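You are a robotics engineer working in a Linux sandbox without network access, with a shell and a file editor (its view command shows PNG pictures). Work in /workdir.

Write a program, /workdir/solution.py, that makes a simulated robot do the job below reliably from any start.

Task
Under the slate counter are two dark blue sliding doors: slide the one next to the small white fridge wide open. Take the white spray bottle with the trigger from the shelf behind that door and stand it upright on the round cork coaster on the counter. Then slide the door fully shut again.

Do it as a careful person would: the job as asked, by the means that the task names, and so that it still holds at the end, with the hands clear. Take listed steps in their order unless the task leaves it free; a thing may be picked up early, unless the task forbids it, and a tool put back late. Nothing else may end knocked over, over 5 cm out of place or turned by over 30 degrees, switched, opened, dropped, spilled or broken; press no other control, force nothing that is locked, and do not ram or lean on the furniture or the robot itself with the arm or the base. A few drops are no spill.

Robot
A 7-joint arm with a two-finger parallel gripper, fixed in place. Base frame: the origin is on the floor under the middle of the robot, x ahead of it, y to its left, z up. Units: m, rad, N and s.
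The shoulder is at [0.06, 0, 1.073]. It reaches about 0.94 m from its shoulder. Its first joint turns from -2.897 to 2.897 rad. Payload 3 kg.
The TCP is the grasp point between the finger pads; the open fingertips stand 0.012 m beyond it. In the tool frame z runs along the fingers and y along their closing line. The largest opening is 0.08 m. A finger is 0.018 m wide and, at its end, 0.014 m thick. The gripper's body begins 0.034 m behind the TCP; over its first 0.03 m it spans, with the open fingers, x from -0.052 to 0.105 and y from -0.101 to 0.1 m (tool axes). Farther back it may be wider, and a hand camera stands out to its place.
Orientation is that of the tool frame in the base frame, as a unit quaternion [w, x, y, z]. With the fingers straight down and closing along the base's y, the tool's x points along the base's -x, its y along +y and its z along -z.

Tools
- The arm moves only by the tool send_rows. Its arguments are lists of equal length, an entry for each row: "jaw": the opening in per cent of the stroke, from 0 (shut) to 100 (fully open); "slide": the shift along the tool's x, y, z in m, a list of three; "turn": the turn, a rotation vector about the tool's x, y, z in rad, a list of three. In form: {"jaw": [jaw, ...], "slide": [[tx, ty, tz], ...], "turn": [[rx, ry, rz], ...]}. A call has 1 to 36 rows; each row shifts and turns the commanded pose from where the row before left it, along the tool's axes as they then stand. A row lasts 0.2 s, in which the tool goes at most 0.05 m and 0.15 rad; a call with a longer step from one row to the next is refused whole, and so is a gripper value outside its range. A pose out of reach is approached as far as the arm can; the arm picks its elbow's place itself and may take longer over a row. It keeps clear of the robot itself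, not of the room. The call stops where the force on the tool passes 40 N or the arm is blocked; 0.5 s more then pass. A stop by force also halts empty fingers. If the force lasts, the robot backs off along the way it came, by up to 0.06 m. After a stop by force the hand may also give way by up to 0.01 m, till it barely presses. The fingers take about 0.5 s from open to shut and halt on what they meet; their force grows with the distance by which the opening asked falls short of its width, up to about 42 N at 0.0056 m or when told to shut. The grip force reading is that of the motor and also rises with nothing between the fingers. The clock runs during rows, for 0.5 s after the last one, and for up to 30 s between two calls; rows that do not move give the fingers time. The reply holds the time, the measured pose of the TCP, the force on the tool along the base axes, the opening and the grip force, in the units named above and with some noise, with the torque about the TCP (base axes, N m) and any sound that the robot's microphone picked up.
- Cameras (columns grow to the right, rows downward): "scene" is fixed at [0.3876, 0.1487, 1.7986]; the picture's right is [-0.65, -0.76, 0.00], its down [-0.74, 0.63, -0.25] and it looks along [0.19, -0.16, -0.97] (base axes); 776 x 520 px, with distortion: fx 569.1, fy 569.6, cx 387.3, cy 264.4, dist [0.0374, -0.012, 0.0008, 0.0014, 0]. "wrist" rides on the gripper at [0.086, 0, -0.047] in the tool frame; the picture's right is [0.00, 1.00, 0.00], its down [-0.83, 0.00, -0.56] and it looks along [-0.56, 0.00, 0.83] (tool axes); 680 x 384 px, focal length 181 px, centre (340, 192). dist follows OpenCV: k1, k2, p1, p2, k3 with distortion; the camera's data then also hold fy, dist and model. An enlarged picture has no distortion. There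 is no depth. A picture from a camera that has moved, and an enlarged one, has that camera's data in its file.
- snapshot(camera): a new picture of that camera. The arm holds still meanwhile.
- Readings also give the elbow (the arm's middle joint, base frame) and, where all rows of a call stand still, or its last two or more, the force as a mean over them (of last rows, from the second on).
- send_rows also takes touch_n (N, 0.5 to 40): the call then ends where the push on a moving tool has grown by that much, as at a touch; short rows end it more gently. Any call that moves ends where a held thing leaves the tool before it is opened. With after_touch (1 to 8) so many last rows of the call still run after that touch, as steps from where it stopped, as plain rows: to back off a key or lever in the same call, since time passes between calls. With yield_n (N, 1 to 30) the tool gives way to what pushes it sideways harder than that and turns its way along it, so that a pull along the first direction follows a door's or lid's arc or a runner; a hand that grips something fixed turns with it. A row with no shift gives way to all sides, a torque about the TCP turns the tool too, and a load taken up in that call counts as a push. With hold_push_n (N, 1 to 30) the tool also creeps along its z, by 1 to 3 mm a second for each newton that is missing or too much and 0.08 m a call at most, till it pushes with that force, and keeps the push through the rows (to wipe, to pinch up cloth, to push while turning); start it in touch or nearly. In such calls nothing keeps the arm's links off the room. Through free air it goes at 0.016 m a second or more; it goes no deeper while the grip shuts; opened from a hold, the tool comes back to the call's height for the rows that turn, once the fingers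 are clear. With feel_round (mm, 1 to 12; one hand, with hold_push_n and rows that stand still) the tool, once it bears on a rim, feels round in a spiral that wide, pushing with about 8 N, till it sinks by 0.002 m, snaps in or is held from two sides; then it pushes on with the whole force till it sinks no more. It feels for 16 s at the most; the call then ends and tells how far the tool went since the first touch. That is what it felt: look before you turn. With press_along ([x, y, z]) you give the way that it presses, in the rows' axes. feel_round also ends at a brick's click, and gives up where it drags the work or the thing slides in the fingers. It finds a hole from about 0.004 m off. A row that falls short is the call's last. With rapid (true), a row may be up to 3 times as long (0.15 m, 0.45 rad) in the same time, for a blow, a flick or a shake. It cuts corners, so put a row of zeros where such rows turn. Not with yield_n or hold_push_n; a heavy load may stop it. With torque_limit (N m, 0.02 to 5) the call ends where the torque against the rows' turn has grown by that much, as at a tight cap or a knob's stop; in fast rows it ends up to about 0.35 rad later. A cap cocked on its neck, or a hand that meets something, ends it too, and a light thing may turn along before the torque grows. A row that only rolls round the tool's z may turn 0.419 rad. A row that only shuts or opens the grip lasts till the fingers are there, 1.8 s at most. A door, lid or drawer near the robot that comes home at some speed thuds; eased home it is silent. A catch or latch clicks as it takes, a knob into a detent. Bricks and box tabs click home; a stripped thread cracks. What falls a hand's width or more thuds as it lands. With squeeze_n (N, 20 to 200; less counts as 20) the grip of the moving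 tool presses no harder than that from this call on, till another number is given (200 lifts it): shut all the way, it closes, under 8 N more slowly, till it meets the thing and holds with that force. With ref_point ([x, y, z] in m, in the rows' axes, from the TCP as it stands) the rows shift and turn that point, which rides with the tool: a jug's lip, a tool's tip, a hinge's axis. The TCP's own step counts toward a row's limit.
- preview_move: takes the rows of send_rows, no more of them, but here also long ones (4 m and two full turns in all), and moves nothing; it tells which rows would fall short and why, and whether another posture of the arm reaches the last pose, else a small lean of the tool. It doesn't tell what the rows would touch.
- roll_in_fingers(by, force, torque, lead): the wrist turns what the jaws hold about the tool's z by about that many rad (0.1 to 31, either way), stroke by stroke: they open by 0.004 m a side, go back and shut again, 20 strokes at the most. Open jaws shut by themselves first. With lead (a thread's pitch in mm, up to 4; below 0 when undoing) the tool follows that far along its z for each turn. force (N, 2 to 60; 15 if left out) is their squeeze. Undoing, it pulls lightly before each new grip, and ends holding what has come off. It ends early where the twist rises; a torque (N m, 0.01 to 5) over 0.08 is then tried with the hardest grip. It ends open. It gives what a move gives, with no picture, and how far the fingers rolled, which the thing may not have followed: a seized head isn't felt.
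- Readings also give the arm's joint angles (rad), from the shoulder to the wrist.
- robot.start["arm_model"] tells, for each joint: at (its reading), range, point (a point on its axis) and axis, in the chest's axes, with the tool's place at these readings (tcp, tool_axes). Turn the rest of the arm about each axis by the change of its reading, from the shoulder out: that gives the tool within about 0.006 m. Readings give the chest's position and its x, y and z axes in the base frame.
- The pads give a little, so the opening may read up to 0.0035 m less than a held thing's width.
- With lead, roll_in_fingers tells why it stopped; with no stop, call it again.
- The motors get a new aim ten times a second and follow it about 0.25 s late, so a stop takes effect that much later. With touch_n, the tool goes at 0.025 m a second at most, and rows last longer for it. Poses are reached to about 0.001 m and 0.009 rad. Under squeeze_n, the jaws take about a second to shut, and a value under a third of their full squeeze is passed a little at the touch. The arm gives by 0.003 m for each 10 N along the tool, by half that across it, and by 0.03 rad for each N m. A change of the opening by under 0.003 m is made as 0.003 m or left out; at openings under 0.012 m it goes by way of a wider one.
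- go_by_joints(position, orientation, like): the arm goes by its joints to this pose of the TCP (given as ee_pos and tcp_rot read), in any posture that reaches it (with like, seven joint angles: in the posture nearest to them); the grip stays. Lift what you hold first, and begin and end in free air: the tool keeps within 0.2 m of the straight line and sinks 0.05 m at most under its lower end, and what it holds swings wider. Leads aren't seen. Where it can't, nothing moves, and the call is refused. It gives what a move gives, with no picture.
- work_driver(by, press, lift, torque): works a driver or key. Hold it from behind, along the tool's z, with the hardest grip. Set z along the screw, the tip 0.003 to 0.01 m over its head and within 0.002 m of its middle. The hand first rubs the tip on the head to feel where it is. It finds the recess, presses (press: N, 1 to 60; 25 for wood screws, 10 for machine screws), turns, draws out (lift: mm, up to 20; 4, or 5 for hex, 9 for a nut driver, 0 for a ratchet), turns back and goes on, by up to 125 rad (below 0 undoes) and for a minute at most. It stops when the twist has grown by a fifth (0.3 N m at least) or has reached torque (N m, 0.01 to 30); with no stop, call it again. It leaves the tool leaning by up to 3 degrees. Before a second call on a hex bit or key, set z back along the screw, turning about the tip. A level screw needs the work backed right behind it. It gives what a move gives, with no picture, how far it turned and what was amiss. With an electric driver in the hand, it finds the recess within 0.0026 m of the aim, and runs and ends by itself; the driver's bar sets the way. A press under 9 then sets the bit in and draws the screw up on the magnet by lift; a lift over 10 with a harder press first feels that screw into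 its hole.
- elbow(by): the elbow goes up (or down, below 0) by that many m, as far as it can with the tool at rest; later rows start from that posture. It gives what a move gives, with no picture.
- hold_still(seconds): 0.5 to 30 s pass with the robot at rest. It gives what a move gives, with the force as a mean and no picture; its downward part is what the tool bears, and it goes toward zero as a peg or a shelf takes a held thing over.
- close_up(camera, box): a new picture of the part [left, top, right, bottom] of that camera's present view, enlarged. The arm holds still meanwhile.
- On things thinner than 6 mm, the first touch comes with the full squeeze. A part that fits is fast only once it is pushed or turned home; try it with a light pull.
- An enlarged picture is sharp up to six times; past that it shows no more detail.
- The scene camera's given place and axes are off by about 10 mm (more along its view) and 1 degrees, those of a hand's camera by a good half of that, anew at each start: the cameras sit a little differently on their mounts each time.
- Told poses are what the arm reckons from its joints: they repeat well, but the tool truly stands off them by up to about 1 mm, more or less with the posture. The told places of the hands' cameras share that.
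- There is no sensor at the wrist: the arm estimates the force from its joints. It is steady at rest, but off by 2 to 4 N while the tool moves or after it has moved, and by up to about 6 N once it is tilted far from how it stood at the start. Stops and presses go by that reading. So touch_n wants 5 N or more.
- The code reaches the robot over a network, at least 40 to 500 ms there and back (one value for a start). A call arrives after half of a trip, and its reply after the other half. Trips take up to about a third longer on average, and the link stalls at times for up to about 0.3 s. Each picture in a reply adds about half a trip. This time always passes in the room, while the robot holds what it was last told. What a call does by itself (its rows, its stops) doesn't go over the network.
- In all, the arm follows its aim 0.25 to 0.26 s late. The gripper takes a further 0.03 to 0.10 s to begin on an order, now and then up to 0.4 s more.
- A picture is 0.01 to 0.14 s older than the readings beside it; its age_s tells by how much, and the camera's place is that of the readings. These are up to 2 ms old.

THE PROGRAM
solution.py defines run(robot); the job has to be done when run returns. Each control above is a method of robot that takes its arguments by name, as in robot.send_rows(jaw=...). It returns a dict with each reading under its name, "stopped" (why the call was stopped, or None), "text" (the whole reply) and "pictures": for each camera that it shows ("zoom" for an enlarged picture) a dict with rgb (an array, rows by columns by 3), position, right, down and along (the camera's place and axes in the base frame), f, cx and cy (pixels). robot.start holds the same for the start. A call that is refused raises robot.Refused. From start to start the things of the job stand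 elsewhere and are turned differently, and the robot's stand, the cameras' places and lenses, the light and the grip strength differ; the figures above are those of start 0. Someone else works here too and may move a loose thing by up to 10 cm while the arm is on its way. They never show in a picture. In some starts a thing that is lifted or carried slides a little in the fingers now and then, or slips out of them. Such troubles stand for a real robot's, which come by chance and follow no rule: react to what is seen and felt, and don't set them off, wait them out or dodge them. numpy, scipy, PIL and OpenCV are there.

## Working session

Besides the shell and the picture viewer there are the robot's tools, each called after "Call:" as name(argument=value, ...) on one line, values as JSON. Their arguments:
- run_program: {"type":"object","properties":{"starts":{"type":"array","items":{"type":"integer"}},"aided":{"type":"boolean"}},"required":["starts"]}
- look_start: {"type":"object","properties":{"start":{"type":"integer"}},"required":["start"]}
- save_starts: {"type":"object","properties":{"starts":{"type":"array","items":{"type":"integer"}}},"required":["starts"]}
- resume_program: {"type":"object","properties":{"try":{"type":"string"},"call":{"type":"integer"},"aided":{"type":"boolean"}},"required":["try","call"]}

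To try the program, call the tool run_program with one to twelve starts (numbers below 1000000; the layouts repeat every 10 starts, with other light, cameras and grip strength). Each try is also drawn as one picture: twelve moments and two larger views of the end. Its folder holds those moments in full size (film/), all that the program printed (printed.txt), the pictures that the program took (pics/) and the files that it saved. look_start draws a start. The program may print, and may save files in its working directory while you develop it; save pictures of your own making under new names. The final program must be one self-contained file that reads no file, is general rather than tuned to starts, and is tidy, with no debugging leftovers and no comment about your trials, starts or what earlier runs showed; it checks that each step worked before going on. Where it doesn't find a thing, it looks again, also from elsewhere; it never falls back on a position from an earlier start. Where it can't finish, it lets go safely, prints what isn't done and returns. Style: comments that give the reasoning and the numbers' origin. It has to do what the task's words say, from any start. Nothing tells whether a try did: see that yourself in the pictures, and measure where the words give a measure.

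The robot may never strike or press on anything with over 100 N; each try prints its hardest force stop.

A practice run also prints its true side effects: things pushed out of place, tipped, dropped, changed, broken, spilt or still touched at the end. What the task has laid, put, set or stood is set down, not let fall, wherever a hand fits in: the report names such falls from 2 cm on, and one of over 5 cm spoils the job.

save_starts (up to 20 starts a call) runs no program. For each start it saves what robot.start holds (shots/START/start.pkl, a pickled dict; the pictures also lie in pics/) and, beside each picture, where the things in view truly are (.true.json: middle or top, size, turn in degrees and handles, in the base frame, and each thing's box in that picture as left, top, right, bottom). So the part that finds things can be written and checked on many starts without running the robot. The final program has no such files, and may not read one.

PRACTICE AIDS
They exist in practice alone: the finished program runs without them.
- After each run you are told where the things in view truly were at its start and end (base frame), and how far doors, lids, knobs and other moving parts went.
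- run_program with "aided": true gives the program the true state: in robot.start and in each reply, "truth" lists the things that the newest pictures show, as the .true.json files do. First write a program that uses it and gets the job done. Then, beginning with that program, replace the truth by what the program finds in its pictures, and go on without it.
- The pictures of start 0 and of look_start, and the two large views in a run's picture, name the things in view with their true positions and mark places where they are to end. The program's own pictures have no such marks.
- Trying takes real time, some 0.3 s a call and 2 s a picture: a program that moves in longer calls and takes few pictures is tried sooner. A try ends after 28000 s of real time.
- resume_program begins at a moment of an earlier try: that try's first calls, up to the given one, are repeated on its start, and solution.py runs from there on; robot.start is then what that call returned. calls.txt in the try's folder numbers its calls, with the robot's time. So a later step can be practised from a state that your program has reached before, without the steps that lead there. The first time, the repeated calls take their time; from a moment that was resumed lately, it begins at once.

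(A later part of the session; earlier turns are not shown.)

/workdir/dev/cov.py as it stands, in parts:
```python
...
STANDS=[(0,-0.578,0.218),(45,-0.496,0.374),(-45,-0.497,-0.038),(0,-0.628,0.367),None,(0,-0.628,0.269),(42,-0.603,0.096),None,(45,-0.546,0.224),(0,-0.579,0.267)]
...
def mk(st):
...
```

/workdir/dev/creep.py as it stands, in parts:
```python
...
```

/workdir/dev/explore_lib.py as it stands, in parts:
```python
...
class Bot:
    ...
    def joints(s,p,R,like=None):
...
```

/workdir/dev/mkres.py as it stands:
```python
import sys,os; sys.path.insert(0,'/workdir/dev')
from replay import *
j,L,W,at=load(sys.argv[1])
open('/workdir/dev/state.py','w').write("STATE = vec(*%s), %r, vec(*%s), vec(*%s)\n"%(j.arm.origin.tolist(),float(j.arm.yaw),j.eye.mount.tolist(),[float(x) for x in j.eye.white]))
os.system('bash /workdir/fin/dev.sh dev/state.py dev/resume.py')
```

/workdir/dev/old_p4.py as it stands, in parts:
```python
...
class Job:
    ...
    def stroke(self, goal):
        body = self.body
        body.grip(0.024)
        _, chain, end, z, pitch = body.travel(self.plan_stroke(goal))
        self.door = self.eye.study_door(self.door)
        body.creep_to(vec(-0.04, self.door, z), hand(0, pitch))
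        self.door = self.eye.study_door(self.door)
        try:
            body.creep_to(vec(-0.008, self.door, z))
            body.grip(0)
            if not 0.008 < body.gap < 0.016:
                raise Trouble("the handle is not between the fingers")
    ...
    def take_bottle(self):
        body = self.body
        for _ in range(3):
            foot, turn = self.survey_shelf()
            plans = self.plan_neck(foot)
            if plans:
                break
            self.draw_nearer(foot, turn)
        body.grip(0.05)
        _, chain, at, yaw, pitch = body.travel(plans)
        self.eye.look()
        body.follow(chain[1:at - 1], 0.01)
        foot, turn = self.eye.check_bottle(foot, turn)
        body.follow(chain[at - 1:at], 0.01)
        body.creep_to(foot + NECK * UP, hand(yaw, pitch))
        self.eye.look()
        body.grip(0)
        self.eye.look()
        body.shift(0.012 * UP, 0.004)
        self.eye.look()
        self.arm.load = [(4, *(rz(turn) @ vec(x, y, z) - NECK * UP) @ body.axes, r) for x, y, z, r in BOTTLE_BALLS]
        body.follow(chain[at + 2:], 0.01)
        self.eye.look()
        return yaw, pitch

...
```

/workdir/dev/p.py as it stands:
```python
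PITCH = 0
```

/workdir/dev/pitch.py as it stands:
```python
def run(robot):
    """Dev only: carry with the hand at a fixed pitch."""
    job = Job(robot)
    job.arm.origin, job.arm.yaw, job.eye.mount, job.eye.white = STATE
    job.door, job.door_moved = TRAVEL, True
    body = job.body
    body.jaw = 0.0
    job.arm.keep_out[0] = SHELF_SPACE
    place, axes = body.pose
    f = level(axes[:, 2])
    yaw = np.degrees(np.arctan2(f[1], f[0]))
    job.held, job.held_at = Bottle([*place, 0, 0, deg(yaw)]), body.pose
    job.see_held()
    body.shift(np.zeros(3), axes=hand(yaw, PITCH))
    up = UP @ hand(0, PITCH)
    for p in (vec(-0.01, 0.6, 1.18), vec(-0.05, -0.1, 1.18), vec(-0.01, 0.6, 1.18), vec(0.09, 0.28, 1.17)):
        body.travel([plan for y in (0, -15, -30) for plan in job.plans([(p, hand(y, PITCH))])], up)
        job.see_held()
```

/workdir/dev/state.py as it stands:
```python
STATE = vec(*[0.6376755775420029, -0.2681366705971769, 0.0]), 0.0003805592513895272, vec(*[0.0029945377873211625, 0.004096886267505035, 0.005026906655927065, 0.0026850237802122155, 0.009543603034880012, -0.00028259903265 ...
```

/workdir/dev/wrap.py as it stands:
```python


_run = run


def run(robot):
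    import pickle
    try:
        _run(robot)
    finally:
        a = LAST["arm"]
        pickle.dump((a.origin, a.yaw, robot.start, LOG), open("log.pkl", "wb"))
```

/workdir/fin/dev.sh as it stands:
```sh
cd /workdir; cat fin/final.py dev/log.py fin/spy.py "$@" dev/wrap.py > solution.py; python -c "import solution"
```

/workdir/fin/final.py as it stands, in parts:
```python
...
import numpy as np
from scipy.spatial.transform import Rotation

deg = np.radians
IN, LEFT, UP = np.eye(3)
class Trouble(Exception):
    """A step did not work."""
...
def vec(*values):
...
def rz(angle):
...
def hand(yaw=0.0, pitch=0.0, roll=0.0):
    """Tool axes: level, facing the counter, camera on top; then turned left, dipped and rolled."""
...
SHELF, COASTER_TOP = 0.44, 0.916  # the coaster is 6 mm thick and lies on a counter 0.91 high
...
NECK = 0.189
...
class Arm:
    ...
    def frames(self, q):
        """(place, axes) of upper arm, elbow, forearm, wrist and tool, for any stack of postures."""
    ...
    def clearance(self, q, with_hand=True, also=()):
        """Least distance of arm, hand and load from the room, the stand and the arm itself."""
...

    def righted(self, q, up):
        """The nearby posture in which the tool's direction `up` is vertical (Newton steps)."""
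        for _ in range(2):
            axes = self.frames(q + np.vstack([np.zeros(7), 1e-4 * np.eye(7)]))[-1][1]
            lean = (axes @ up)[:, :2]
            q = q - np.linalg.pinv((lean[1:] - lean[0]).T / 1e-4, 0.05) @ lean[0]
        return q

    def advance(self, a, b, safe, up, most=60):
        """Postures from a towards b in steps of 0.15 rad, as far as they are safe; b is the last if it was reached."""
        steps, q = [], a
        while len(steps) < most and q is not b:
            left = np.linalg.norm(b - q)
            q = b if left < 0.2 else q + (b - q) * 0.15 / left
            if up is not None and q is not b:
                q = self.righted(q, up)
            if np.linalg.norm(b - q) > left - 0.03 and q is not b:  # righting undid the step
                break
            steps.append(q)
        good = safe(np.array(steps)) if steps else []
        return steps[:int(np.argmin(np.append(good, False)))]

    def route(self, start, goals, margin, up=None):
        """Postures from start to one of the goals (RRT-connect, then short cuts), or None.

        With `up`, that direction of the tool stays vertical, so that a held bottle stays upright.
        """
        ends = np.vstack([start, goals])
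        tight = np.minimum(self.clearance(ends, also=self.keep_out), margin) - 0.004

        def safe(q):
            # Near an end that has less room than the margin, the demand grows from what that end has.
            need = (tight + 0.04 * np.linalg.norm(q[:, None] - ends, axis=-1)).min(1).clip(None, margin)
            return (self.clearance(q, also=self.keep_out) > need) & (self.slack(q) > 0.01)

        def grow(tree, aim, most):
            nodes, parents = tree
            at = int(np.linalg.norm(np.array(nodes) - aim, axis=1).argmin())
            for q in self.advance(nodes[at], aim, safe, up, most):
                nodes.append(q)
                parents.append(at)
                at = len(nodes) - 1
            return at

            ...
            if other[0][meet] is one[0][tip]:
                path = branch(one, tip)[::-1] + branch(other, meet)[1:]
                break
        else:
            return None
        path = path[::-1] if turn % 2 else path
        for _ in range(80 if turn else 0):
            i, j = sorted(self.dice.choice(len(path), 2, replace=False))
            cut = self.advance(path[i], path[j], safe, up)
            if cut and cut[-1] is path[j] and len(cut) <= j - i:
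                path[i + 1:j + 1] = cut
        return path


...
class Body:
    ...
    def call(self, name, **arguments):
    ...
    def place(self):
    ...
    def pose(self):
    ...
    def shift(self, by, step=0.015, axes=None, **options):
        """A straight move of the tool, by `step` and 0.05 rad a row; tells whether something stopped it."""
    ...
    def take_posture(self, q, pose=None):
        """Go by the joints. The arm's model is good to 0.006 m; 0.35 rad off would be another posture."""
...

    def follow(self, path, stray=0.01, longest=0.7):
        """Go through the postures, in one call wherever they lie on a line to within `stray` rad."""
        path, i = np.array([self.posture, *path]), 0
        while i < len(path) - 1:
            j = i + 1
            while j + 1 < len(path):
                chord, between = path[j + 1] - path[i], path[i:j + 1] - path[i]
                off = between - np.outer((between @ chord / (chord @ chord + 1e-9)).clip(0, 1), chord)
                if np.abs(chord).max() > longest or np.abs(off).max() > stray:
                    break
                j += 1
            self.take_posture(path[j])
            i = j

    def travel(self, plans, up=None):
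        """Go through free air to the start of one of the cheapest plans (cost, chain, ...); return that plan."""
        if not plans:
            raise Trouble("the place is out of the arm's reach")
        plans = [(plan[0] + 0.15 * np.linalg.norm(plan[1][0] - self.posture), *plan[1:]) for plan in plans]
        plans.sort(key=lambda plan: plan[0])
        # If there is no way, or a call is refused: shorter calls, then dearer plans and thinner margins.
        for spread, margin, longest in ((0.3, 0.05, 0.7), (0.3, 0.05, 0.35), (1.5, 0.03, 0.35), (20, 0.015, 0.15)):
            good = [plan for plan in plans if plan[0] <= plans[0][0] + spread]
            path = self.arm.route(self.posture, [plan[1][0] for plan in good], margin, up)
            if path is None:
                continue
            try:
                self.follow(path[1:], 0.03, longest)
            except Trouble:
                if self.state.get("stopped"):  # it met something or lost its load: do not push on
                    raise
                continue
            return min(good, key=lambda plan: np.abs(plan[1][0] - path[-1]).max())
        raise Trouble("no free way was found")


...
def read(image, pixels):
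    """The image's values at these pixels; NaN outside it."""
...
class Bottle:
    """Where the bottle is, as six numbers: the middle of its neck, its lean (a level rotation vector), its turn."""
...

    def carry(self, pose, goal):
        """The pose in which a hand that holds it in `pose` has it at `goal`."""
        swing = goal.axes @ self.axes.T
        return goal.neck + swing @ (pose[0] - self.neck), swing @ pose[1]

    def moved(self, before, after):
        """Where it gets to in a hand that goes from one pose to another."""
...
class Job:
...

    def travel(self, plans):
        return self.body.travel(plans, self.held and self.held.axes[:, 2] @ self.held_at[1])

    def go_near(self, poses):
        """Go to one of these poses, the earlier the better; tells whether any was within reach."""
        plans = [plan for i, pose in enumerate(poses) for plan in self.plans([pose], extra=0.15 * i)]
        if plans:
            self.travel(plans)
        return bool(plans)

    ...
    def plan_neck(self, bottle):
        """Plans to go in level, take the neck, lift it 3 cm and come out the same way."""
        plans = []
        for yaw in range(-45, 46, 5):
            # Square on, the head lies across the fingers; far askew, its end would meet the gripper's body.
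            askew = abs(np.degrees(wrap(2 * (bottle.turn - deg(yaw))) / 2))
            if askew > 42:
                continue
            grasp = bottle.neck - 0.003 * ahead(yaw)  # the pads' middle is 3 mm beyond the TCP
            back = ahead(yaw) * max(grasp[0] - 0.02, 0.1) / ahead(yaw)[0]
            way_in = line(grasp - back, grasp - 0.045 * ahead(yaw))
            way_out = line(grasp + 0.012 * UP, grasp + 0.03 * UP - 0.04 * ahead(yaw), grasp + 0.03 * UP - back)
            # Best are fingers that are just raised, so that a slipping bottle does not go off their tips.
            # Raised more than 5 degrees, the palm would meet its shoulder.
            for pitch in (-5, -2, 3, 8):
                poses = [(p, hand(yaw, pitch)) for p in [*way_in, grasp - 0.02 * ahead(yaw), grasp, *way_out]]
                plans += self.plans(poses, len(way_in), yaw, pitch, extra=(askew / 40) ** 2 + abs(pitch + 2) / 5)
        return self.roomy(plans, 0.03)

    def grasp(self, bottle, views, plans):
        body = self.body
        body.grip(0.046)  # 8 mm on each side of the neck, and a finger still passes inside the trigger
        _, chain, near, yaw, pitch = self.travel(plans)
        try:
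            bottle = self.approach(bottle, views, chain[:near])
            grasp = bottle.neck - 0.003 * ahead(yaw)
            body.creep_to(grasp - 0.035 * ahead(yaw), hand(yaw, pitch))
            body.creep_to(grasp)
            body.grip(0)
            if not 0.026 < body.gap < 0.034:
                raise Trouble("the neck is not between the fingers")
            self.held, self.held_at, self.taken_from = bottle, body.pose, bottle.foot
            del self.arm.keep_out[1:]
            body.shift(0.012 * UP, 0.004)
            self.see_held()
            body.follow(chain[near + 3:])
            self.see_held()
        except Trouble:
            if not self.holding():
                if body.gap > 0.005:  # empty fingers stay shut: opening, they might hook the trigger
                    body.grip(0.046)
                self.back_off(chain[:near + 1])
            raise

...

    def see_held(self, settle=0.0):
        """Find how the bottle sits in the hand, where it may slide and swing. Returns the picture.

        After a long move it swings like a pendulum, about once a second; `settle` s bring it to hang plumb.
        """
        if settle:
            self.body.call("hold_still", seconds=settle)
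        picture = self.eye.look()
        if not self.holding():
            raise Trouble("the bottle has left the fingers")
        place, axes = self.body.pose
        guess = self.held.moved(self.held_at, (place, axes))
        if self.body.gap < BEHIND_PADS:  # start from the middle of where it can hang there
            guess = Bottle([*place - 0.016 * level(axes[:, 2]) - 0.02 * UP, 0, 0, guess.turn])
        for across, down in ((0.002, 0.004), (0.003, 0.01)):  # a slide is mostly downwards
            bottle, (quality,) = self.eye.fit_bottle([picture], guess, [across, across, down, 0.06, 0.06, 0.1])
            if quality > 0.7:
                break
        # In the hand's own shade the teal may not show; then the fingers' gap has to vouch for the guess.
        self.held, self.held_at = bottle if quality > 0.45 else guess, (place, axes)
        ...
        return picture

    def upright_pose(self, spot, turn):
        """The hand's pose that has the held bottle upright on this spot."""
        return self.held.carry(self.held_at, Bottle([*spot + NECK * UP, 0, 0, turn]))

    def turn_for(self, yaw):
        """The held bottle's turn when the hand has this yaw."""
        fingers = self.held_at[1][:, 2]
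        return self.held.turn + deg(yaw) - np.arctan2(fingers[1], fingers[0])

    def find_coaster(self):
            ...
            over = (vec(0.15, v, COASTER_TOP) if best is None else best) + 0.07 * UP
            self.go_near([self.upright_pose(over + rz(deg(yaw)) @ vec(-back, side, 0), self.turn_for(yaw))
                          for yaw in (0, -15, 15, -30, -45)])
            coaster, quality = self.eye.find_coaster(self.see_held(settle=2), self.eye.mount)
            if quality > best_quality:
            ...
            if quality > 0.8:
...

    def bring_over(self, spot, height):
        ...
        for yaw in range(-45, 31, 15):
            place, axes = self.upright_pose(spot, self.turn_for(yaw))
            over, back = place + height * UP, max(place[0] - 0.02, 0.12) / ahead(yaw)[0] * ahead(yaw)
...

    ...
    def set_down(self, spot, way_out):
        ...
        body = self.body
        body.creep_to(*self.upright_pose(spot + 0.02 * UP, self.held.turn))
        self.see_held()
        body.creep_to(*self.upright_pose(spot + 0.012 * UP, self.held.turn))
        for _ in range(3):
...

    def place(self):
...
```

```bash
cd /workdir; for r in 017_start102 017_start108 025_start115; do echo == $r; grep -E "^[0-9]+ (send|go_)" runs/$r/trace.txt | sed 's/q \[[^]]*\]//' | awk '{for(i=1;i<=NF;i++) if($i=="gap"){g=$(i+1); f=$(i+3)}; if(f>15 && g!=last){print $1,$2,$3,g,f}; last=g}' | tr '\n' ';'; echo; done; python dev/mkres.py 017_start102 >/dev/null; bash fin/dev.sh dev/state.py dev/p.py dev/pitch.py; grep -E "^(4[6-9]|5[0-7]) " runs/017_start102/trace.txt | cut -c1-100;  grep -E "^(4[4-9]|5[0-9]|6[0-5]) " runs/017_start108/trace.txt | cut -c1-100
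```

```text
== 017_start102

== 017_start108

== 025_start115
14 send_ro 24.1 0.0120 25.7;51 send_ro 88.8 0.0183 25.6;52 go_by_j 90.0 0.0178 25.9;53 go_by_j 91.3 0.0164 26.0;76 send_ro 126.8 0.0304 25.9;85 go_by_j 138.5 0.0296 24.7;90 go_by_j 146.8 0.0292 22.5;91 go_by_j 148.8 0.0290 22.4;93 go_by_j 152.7 0.0271 23.0;96 go_by_j 157.8 0.0269 22.9;99 go_by_j 163.2 0.0244 21.5;103 go_by_j 168.7 0.0218 20.4;106 go_by_j 173.8 0.0139 25.9;109 go_by_j 178.8 0.0137 26.1;113 go_by_j 184.4 0.0134 25.5;116 go_by_j 189.4 0.0130 26.2;119 go_by_j 194.4 0.0105 25.8;122 send_ro 201.6 0.0103 26.1;
46 snapshot
47 send_ro 62.4 [0.1755 0.1398 0.6293] F [ 2.   1.6 -2.2] gap 0.05 q [ 0.14  1.54 -0.55  1.44 -2.04 
48 send_ro 64.6 [0.2101 0.1339 0.6303] F [ 1.3  0.7 -1.4] gap 0.05 q [ 0.07  1.59 -0.57  1.31 -2.05 
49 send_ro 66.2 [0.2102 0.1344 0.6305] F [ 1.4  1.8 -1.3] gap 0.03 q [ 0.07  1.59 -0.57  1.31 -2.05 
50 send_ro 67.4 [0.2099 0.134  0.6424] F [  3.6   1.3 -11. ] gap 0.03 q [ 0.08  1.56 -0.58  1.35 -2.
51 snapshot
52 go_by_j 69.1 [0.1895 0.1367 0.65  ] F [  4.4   2.4 -10.9] gap 0.03 q [ 0.14  1.51 -0.57  1.46 -2.
53 go_by_j 70.0 [0.1711 0.1411 0.6596] F [  3.7   3.5 -10.4] gap 0.03 q [ 0.19  1.46 -0.57  1.55 -2.
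54 go_by_j 71.1 [0.1199 0.1487 0.66  ] F [  4.2   2.1 -11.6] gap 0.02 q [ 0.29  1.41 -0.54  1.71 -2.
55 go_by_j 72.1 [0.0701 0.158  0.6599] F [  4.   -0.1 -10.9] gap 0.02 q [ 0.41  1.38 -0.53  1.83 -1.
56 go_by_j 73.1 [0.0202 0.1662 0.6594] F [ 3.5  1.8 -9.7] gap 0.02 q [ 0.43  1.31 -0.44  1.94 -1.91 
57 snapshot
44 go_by_j 71.8 [-0.0298  0.3001  0.6299] F [0.6 2.6 3. ] gap 0.02 q [ 1.54  1.24 -0.21  1.97 -1.95 
45 snapshot
46 go_by_j 73.1 [-0.015   0.2272  0.6506] F [1.6 2.9 3.1] gap 0.02 q [ 1.45  1.23 -0.26  2.01 -2.01 
47 go_by_j 74.4 [-0.0197  0.1243  0.6547] F [2.7 3.  2.4] gap 0.02 q [ 1.4   1.32 -0.42  2.11 -2.34 
48 go_by_j 75.4 [-0.0303  0.141   0.6299] F [1.  2.3 2.5] gap 0.02 q [ 1.45  1.4  -0.45  2.13 -2.47 
49 snapshot
50 send_ro 79.7 [-0.0304  0.1407  0.6299] F [1.  2.4 2.4] gap 0.05 q [ 1.45  1.4  -0.45  2.13 -2.47 
51 go_by_j 81.5 [-0.113  -0.0048  0.6611] F [2.3 4.8 3.8] gap 0.05 q [ 1.22  1.38 -0.37  2.05 -1.82 
52 go_by_j 83.3 [-0.2683 -0.0491  0.6497] F [1.1 3.6 5.3] gap 0.05 q [ 0.99  1.38 -0.28  1.97 -1.17 
53 go_by_j 85.0 [-0.4029  0.0404  0.603 ] F [1.7 1.6 6. ] gap 0.05 q [ 0.76  1.43 -0.15  1.89 -0.54 
54 go_by_j 86.7 [-0.4215  0.2015  0.5672] F [1.5 1.3 3.6] gap 0.05 q [ 0.56  1.49 -0.04  1.82  0.12 
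55 go_by_j 88.5 [-0.2966  0.3188  0.5606] F [2.5 0.8 3.6] gap 0.05 q [ 0.31  1.54  0.11  1.76  0.75 
56 go_by_j 89.6 [-0.2368  0.3295  0.5653] F [2.5 2.1 2.8] gap 0.05 q [ 0.21  1.56  0.17  1.75  0.93 
57 go_by_j 91.3 [-0.098   0.3482  0.6289] F [2.9 2.9 2.9] gap 0.05 q [-0.04  1.58  0.42  1.94  1.57 
58 go_by_j 93.0 [0.0111 0.1914 0.6338] F [1.4 2.4 2.5] gap 0.05 q [-0.27  1.6   0.57  1.95  2.2   1.
59 go_by_j 94.0 [0.0195 0.1486 0.6297] F [1.5 2.6 2.3] gap 0.05 q [-0.33  1.61  0.61  1.95  2.33  1.
60 snapshot
61 go_by_j 95.7 [0.0711 0.1399 0.6294] F [0.5 2.1 2. ] gap 0.05 q [-0.18  1.56  0.6   1.81  2.46  1.
62 snapshot
63 go_by_j 97.4 [0.0974 0.1353 0.6299] F [0.4 2.1 2.1] gap 0.05 q [-0.05  1.52  0.56  1.74  2.56  1.
64 go_by_j 98.4 [0.1222 0.1315 0.6295] F [0.7 1.4 2.1] gap 0.05 q [ 0.    1.52  0.55  1.65  2.6   1.
65 snapshot
```

```bash
cd /workdir; python - <<'E'
s=open('dev/pitch.py').read()
s=s.replace('''    job.see_held()
    body.shift(np.zeros(3), axes=hand(yaw, PITCH))
''','''    if place[0] > 0.1:
        body.shift(0.012 * UP, 0.004, axes=hand(yaw, PITCH))
        body.shift(0.018 * UP - 0.04 * f, 0.01)
        body.shift(-(body.place[0] - 0.02) / f[0] * f)
    job.see_held()
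    body.shift(np.zeros(3), axes=hand(yaw, PITCH))
''')
open('dev/pitch.py','w').write(s)
E
bash fin/dev.sh dev/state.py dev/p.py dev/pitch.py; grep -E "^(6[6-9]|7[0-9]) " runs/017_start108/trace.txt | cut -c1-80
```

```text
66 go_by_j 100.3 [0.1738 0.1225 0.6294] F [0.4 2.3 2.6] gap 0.05 q [ 0.13  1.55 
67 snapshot
68 send_ro 102.3 [0.1854 0.1211 0.6293] F [0.9 2.5 2.4] gap 0.05 q [ 0.15  1.57 
69 send_ro 104.6 [0.2196 0.1152 0.6308] F [0.7 2.8 3.6] gap 0.05 q [ 0.22  1.62 
70 send_ro 106.2 [0.22   0.1155 0.6309] F [1.6 4.5 2.8] gap 0.03 q [ 0.22  1.63 
71 send_ro 107.5 [0.2207 0.1143 0.6427] F [ 1.2  2.2 -5.8] gap 0.03 q [ 0.2   1.
72 snapshot
73 go_by_j 109.3 [0.1987 0.1171 0.6505] F [ 2.6  3.2 -5.9] gap 0.03 q [ 0.14  1.
74 go_by_j 110.4 [0.1785 0.1208 0.6599] F [ 2.   2.4 -6.4] gap 0.03 q [ 0.07  1.
75 go_by_j 111.6 [0.1256 0.1303 0.6591] F [ 1.8  1.6 -6.4] gap 0.03 q [-0.05  1.
76 go_by_j 113.0 [0.0203 0.1488 0.6595] F [ 1.6  1.6 -4.7] gap 0.03 q [-0.18  1.
77 snapshot
78 snapshot
79 go_by_j 115.9 [-0.0286  0.2224  0.6515] F [ 1.2  1.3 -4.8] gap 0.03 q [-0.13 
```

Call:
resume_program(try="017_start102", call=49, aided=true)

```text
start 102: the program ran to its end; ended at 99 s after 20 calls; force stops 0; side effects: degreaser is still touched; degreaser trigger is still touched; picture: runs/037_start102/film.png
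truly, at the start (base frame, m): shelf cupboard sliding door middle [0.657, -0.133, 0.441], slid to 0.0 (shut 0.0, open 0.54); cork coaster middle [0.767, -0.264, 0.913], turned -152.0 degrees
truly, at the end (base frame, m): shelf cupboard sliding door middle [1.038, 0.249, 0.441], slid to 0.54 (shut 0.0, open 0.54); desengordurante bottle middle [0.702, -0.184, 1.106], turned -158.0 degrees; cork coaster middle [0.767, -0.264, 0.913], turned -152.0 degrees; desengordurante bottle trigger middle [0.736, -0.169, 1.196], turned to -0.0 degrees (shut 0.0, open 20.0); lid middle [1.018, -0.141, 1.143], turned -155.0 degrees; salt crock lid middle [0.94, -0.346, 1.025], turned 135.0 degrees; small basket middle [0.82, -0.467, 0.985], turned 135.0 degrees; dish soap bottle middle [1.018, -0.141, 1.029], turned -155.0 degrees; salt crock middle [0.94, -0.346, 0.945], turned 135.0 degrees
truly, parts that move: shelf cupboard sliding door slides from 0 (shut) to 540 (open) mm: 0 at the start, 0 to 540 on the way, 540 at the end; small fridge door turns from 0 (shut) to 112 (open) degrees: 0 at the start, 0 to 0 on the way, 0 at the end; sink cupboard sliding door slides from 0 (shut) to 540 (open) mm: 0 at the start, 0 to 0 on the way, 0 at the end; desengordurante bottle trigger turns from 0 (shut) to 20 (open) degrees: -0 at the start, -0 to -0 on the way, -0 at the end
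```

```bash
cd /workdir; python dev/creep.py 037_start102 | cut -c1-130; grep held runs/037_start102/trace.txt
```

```text
1 send_ro 67.4 d 0.00 gap 0.0301 pitch -0.0 roll -0.3
2 send_ro 69.1 d 0.04 gap 0.0290 pitch -0.1 roll -0.4
3 send_ro 71.9 d 0.20 gap 0.0290 pitch -0.1 roll -0.4
5 send_ro 73.6 d 0.20 gap 0.0290 pitch 0.1 roll 0.0 centre [-0.0643 -0.0031  0.0014] tilt 0 trig [ 0.0257 -0.0393 -0.0049]
6 go_by_j 76.1 d 0.58 gap 0.0287 pitch -0.0 roll 0.0 centre [-0.0642 -0.0024 -0.0035] tilt 0 trig [ 0.0258 -0.0391 -0.0093]
7 go_by_j 78.5 d 0.92 gap 0.0287 pitch 0.1 roll 0.0 centre [-0.0642 -0.0029 -0.0038] tilt 0 trig [ 0.0258 -0.0392 -0.0088]
8 go_by_j 79.8 d 1.05 gap 0.0287 pitch 0.0 roll -0.1 centre [-0.0649 -0.0028 -0.003 ] tilt 0 trig [ 0.026  -0.0391 -0.009 ]
9 go_by_j 80.9 d 1.20 gap 0.0287 pitch 0.0 roll 0.1 centre [-0.0638 -0.0034 -0.0034] tilt 0 trig [ 0.0263 -0.0386 -0.0091]
11 go_by_j 84.7 d 1.51 gap 0.0287 pitch 0.1 roll -0.2 centre [-0.0638 -0.0032 -0.003 ] tilt 0 trig [ 0.026  -0.0392 -0.0091]
12 go_by_j 87.3 d 1.86 gap 0.0287 pitch -0.0 roll 0.0 centre [-0.0639 -0.0025 -0.0032] tilt 0 trig [ 0.0261 -0.0388 -0.0087]
13 go_by_j 88.4 d 1.95 gap 0.0287 pitch -0.0 roll 0.0 centre [-0.0643 -0.0026 -0.0034] tilt 0 trig [ 0.0267 -0.0393 -0.009 ]
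15 go_by_j 91.2 d 2.29 gap 0.0287 pitch 0.0 roll 0.0 centre [-0.0636 -0.0027 -0.0031] tilt 0 trig [ 0.0264 -0.0392 -0.0084]
16 go_by_j 93.8 d 2.66 gap 0.0290 pitch -0.0 roll 0.0 centre [-0.0639 -0.0033 -0.005 ] tilt 0 trig [ 0.0261 -0.0394 -0.0086]
17 go_by_j 95.5 d 2.70 gap 0.0290 pitch -0.0 roll 0.0 centre [-0.0648 -0.0026 -0.0046] tilt 0 trig [ 0.0262 -0.0394 -0.0089]
19 go_by_j 98.3 d 3.03 gap 0.0290 pitch -0.2 roll 0.1 centre [-0.0638 -0.0027 -0.004 ] tilt 0 trig [ 0.0263 -0.0393 -0.0096]
   held 0.91 [ 0.0232  0.1675  0.6489  0.0316 -0.012  -0.0121] [ 0.003   0.0005 -0.011 ]
   held 0.99 [-0.0118  0.6007  1.1691  0.0163  0.0166  0.1683] [-0.0017  0.0002 -0.0107]
   held 0.99 [-0.0508 -0.0992  1.1702  0.0092 -0.001  -0.38  ] [-0.0012  0.0009 -0.0101]
   held 0.99 [-0.0136  0.6006  1.1693  0.0188  0.0161  0.1308] [-0.0032  0.0008 -0.0105]
   held 0.99 [ 0.087   0.2809  1.1597  0.0101  0.0039 -0.3908] [-0.0028  0.0014 -0.0101]
```

```bash
cd /workdir; python - <<'E'
p='fin/final.py'; s=open(p).read()
def rep(a,b):
    global s
    assert s.count(a)==1,(a,s.count(a))
    s=s.replace(a,b)
# level routes
rep('''    def righted(self, q, up):
        """The nearby posture in which the tool's direction `up` is vertical (Newton steps)."""
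        for _ in range(2):
            axes = self.frames(q + np.vstack([np.zeros(7), 1e-4 * np.eye(7)]))[-1][1]
            lean = (axes @ up)[:, :2]
''','''    def levelled(self, q):
        """The nearby posture in which the hand is level, with its x axis upright (Newton steps)."""
        for _ in range(2):
            lean = self.frames(q + np.vstack([np.zeros(7), 1e-4 * np.eye(7)]))[-1][1][:, :2, 0]
''')
rep("def advance(self, a, b, safe, up, most=60):","def advance(self, a, b, safe, most=60):")
rep('''            if up is not None and q is not b:
                q = self.righted(q, up)
            if np.linalg.norm(b - q) > left - 0.03 and q is not b:  # righting undid the step
''','''            if self.load and q is not b:
                q = self.levelled(q)
            if np.linalg.norm(b - q) > left - 0.03 and q is not b:  # levelling undid the step
''')
rep('''    def route(self, start, goals, margin, up=None):
        """Postures from start to one of the goals (RRT-connect, then short cuts), or None.

        With `up`, that direction of the tool stays vertical, so that a held bottle stays upright.
        """
''','''    def route(self, start, goals, margin):
        """Postures from start to one of the goals (RRT-connect, then short cuts), or None.

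        With a load the hand stays level: on sloping fingers a slipping bottle would run off the pads.
        """
''')
rep("self.advance(nodes[at], aim, safe, up, most)","self.advance(nodes[at], aim, safe, most)")
rep("self.advance(path[i], path[j], safe, up)","self.advance(path[i], path[j], safe)")
rep('''    def follow(self, path, stray=0.01, longest=0.7):
        """Go through the postures, in one call wherever they lie on a line to within `stray` rad."""
        path, i = np.array([self.posture, *path]), 0
''','''    def sway_to(self, chain):
        """Take the tool through the poses of these postures, by rows that speed up and slow down like a cosine."""
        places = self.arm.frames(chain)[-1][0]
        far = np.linalg.norm(np.diff(places, axis=0), axis=1).sum()
        # 35 rows for each root of a metre make 0.1 m/s² at most, which the bottle feels like a slope of 0.6 degrees.
        n = int(np.clip(max(35 * np.sqrt(far), 20 * np.linalg.norm(chain[-1] - chain[0])), 4, 36))
        shares = (1 - np.cos(np.linspace(0, np.pi, n + 1))) / 2
        places, axes = self.arm.frames(interp1d(np.linspace(0, 1, len(chain)), chain, axis=0)(shares))[-1]
        places[0], axes[0] = self.pose
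        slides = np.einsum("ni,nij->nj", np.diff(places, axis=0), axes[:-1])
        turns = Rotation.from_matrix(axes[:-1].transpose(0, 2, 1) @ axes[1:]).as_rotvec()
        reply = self.call("send_rows", jaw=[self.jaw] * n, slide=slides.tolist(), turn=turns.tolist())
        if reply["stopped"] or np.linalg.norm(self.place - places[-1]) > 0.006:
            raise Trouble(f"the hand did not get along its way ({reply['stopped'] or 'it fell short'})")

    def carry(self, path):
        """Follow the postures without the jerks of moves by the joints. In rows the arm picks its own elbow, so
        go in pieces, the shorter the less room there is, and bring the elbow back to the path after each."""
        marks = np.r_[0, np.cumsum(np.linalg.norm(np.diff(path, axis=0), axis=1) + 1e-9)]
        along, done = interp1d(marks, path, axis=0), 0.0
        while done < marks[-1]:
            room = self.arm.clearance(along(np.linspace(done, min(done + 0.6, marks[-1]), 5)), with_hand=False)
            end = done + np.clip(6 * room.min(), 0.15, 0.6)
            end = end if end < marks[-1] - 0.05 else marks[-1]
            self.sway_to(along(np.linspace(done, end, 13)))
            if np.abs(self.posture - along(end)).max() > 0.06:
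                self.take_posture(along(end))
            done = end

    def follow(self, path, stray=0.01, longest=0.7):
        """Go through the postures; with no load, in one call wherever they lie on a line to within `stray` rad."""
        path, i = np.array([self.posture, *path]), 0
        if self.arm.load and len(path) > 1:
            return self.carry(path)
''')
rep("from scipy.spatial.transform import Rotation\n","from scipy.interpolate import interp1d\nfrom scipy.spatial.transform import Rotation\n")
rep("    def travel(self, plans, up=None):","    def travel(self, plans):")
rep("for plan in good], margin, up)","for plan in good], margin)")
rep('''    def travel(self, plans):
        return self.body.travel(plans, self.held and self.held.axes[:, 2] @ self.held_at[1])

''','')
s=s.replace("self.travel(","self.body.travel(")
s=s.replace("= self.body.travel(self.plan_stroke","= body.travel(self.plan_stroke").replace("pitch = self.body.travel(plans)","pitch = body.travel(plans)").replace("= self.body.travel(self.plan_nozzle","= body.travel(self.plan_nozzle")
rep('''            # Best are fingers that are just raised, so that a slipping bottle does not go off their tips.
            # Raised more than 5 degrees, the palm would meet its shoulder.
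            for pitch in (-5, -2, 3, 8):
''','''            # Best are level fingers. Raised more than 5 degrees, the palm would meet the bottle's shoulder.
            for pitch in (-4, 0, 4, 8):
''')
rep("abs(pitch + 2) / 5","abs(pitch) / 3")
rep('''    def see_held(self, settle=0.0):
        """Find how the bottle sits in the hand, where it may slide and swing. Returns the picture.

        After a long move it swings like a pendulum, about once a second; `settle` s bring it to hang plumb.
        """
        if settle:
            self.body.call("hold_still", seconds=settle)
''','''    def see_held(self):
        """Find how the bottle sits in the hand, where it may slide and swing. Returns the picture."""
''')
s=s.replace("self.see_held(settle=2)","self.see_held()")
rep('''    def upright_pose(self, spot, turn):
        """The hand's pose that has the held bottle upright on this spot."""
        return self.held.carry(self.held_at, Bottle([*spot + NECK * UP, 0, 0, turn]))

    def turn_for(self, yaw):
        """The held bottle's turn when the hand has this yaw."""
        fingers = self.held_at[1][:, 2]
        return self.held.turn + deg(yaw) - np.arctan2(fingers[1], fingers[0])
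''','''    def upright_pose(self, spot):
        """The hand's pose that has the held bottle upright on this spot, and turned as it is."""
        swing = rz(self.held.turn) @ self.held.axes.T
        return spot + NECK * UP + swing @ (self.held_at[0] - self.held.neck), swing @ self.held_at[1]

    def level_pose(self, spot, yaw):
        """The pose of a level hand that has the held bottle's neck over this spot, and its foot about on it."""
        place, axes = self.held_at
        return spot + NECK * UP + hand(yaw) @ axes.T @ (place - self.held.neck), hand(yaw)
''')
rep('''    def carry(self, pose, goal):
        """The pose in which a hand that holds it in `pose` has it at `goal`."""
        swing = goal.axes @ self.axes.T
        return goal.neck + swing @ (pose[0] - self.neck), swing @ pose[1]

''','')
rep('''            self.go_near([self.upright_pose(over + rz(deg(yaw)) @ vec(-back, side, 0), self.turn_for(yaw))
''','''            self.go_near([self.level_pose(over + rz(deg(yaw)) @ vec(-back, side, 0), yaw)
''')
rep("place, axes = self.upright_pose(spot, self.turn_for(yaw))","place, axes = self.level_pose(spot, yaw)")
rep("self.upright_pose(spot + 0.02 * UP, self.held.turn)","self.upright_pose(spot + 0.02 * UP)")
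rep("self.upright_pose(spot + 0.012 * UP, self.held.turn)","self.upright_pose(spot + 0.012 * UP)")
open(p,'w').write(s)
E
grep -n "travel(" fin/final.py; awk 'length>120' fin/final.py; cat fin/spy.py; bash fin/dev.sh
cat > dev/cov2.py <<'E'
import sys; sys.path.insert(0,'/workdir/dev')
from cov import *
for k,(u,v) in {0:(.197,.115),1:(.232,.116),2:(.212,.133),3:(.165,.157),5:(.162,.158),6:(.212,.13),8:(.22,.114),9:(.212,.102)}.items():
    st=STANDS[k] if k!=6 else (45,-0.597,0.125)
    j=mk(st); P=sorted(j.plan_neck(Bottle([u,v,SHELF+NECK,0,0,0.05])),key=lambda p:p[0])
    print(k,[(round(p[0],2),p[3],p[4]) for p in P[:3]], 'best per pitch',{q:min([round(float(p[0]),2) for p in P if p[4]==q],default=None) for q in (-4,0,4,8)},flush=True)
E
python dev/cov2.py
```

```text
459:    def travel(self, plans):
783:            self.body.travel(plans)
842:        _, chain, end, z, pitch = body.travel(self.plan_stroke(goal))
972:        _, chain, near, yaw, pitch = body.travel(plans)
1021:        _, chain, near, down, axes, short = body.travel(self.plan_nozzle(bottle, spot))
1120:        _, chain, steps_in, steps_out = self.body.travel(plans)


def _spy(cls, name, show):
    f = getattr(cls, name)

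    def g(self, *a, **k):
        r = f(self, *a, **k)
        show(self, r, a, k)
        return r
    setattr(cls, name, g)


import sys
_spy(Eye, "find_kitchen", lambda s, r, a, k: say("   kitchen", r))
_spy(Eye, "calibrate", lambda s, r, a, k: say("   calib", r, s.mount, s.white))
_spy(Eye, "study_front", lambda s, r, a, k: say("   front", r))
_spy(Eye, "find_handle", lambda s, r, a, k: say("   handle", r[1], r[0] * 1e3))
_spy(Eye, "find_bottle", lambda s, r, a, k: say("   survey", r[1], r[0] and r[0].numbers))


def _fit(s, r, a, k):
    who = sys._getframe(2).f_code.co_name
    if who == "approach":
        say("   approach", r[1], r[0].numbers)
    if who == "see_held":
        say("   held", r[1][0], r[0].numbers, r[0].neck - s.body.place)


def _co(s, r, a, k):
    who = sys._getframe(2).f_code.co_name
    kind = {"place": "hover", "find_coaster": "wrist" if a[1].any() else "scene"}.get(who, "under")
    say("   coaster", kind, r[1], r[0], a[2].foot if kind == "under" else "")


_spy(Eye, "fit_bottle", _fit)
_spy(Eye, "find_coaster", _co)
0 [(np.float64(2.35), -10, 0), (np.float64(2.35), -10, 0), (np.float64(2.36), -10, 0)] best per pitch {-4: 3.6, 0: 2.35, 4: None, 8: None}
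1 [(np.float64(2.24), -15, 0), (np.float64(2.24), -15, 0), (np.float64(2.25), -15, 0)] best per pitch {-4: 3.46, 0: 2.24, 4: 3.88, 8: None}
2 [(np.float64(2.24), -20, 0), (np.float64(2.25), -20, 0), (np.float64(2.25), -20, 0)] best per pitch {-4: 3.17, 0: 2.24, 4: 4.58, 8: None}
3 [(np.float64(2.68), -5, 0), (np.float64(2.68), -5, 0), (np.float64(2.68), -5, 0)] best per pitch {-4: None, 0: 2.68, 4: None, 8: None}
5 [(np.float64(1.91), 0, 0), (np.float64(1.92), 0, 0), (np.float64(1.92), 0, 0)] best per pitch {-4: None, 0: 1.91, 4: None, 8: None}
6 [(np.float64(2.46), -20, 0), (np.float64(2.47), -20, 0), (np.float64(2.47), -20, 0)] best per pitch {-4: 3.67, 0: 2.46, 4: None, 8: None}
8 [(np.float64(2.36), -15, 0), (np.float64(2.36), -15, 0), (np.float64(2.36), -15, 0)] best per pitch {-4: 3.6, 0: 2.36, 4: 3.92, 8: 5.8}
9 [(np.float64(2.71), -15, 0), (np.float64(2.71), -15, 0), (np.float64(2.71), -15, 0)] best per pitch {-4: 4.09, 0: 2.71, 4: 4.27, 8: None}
```

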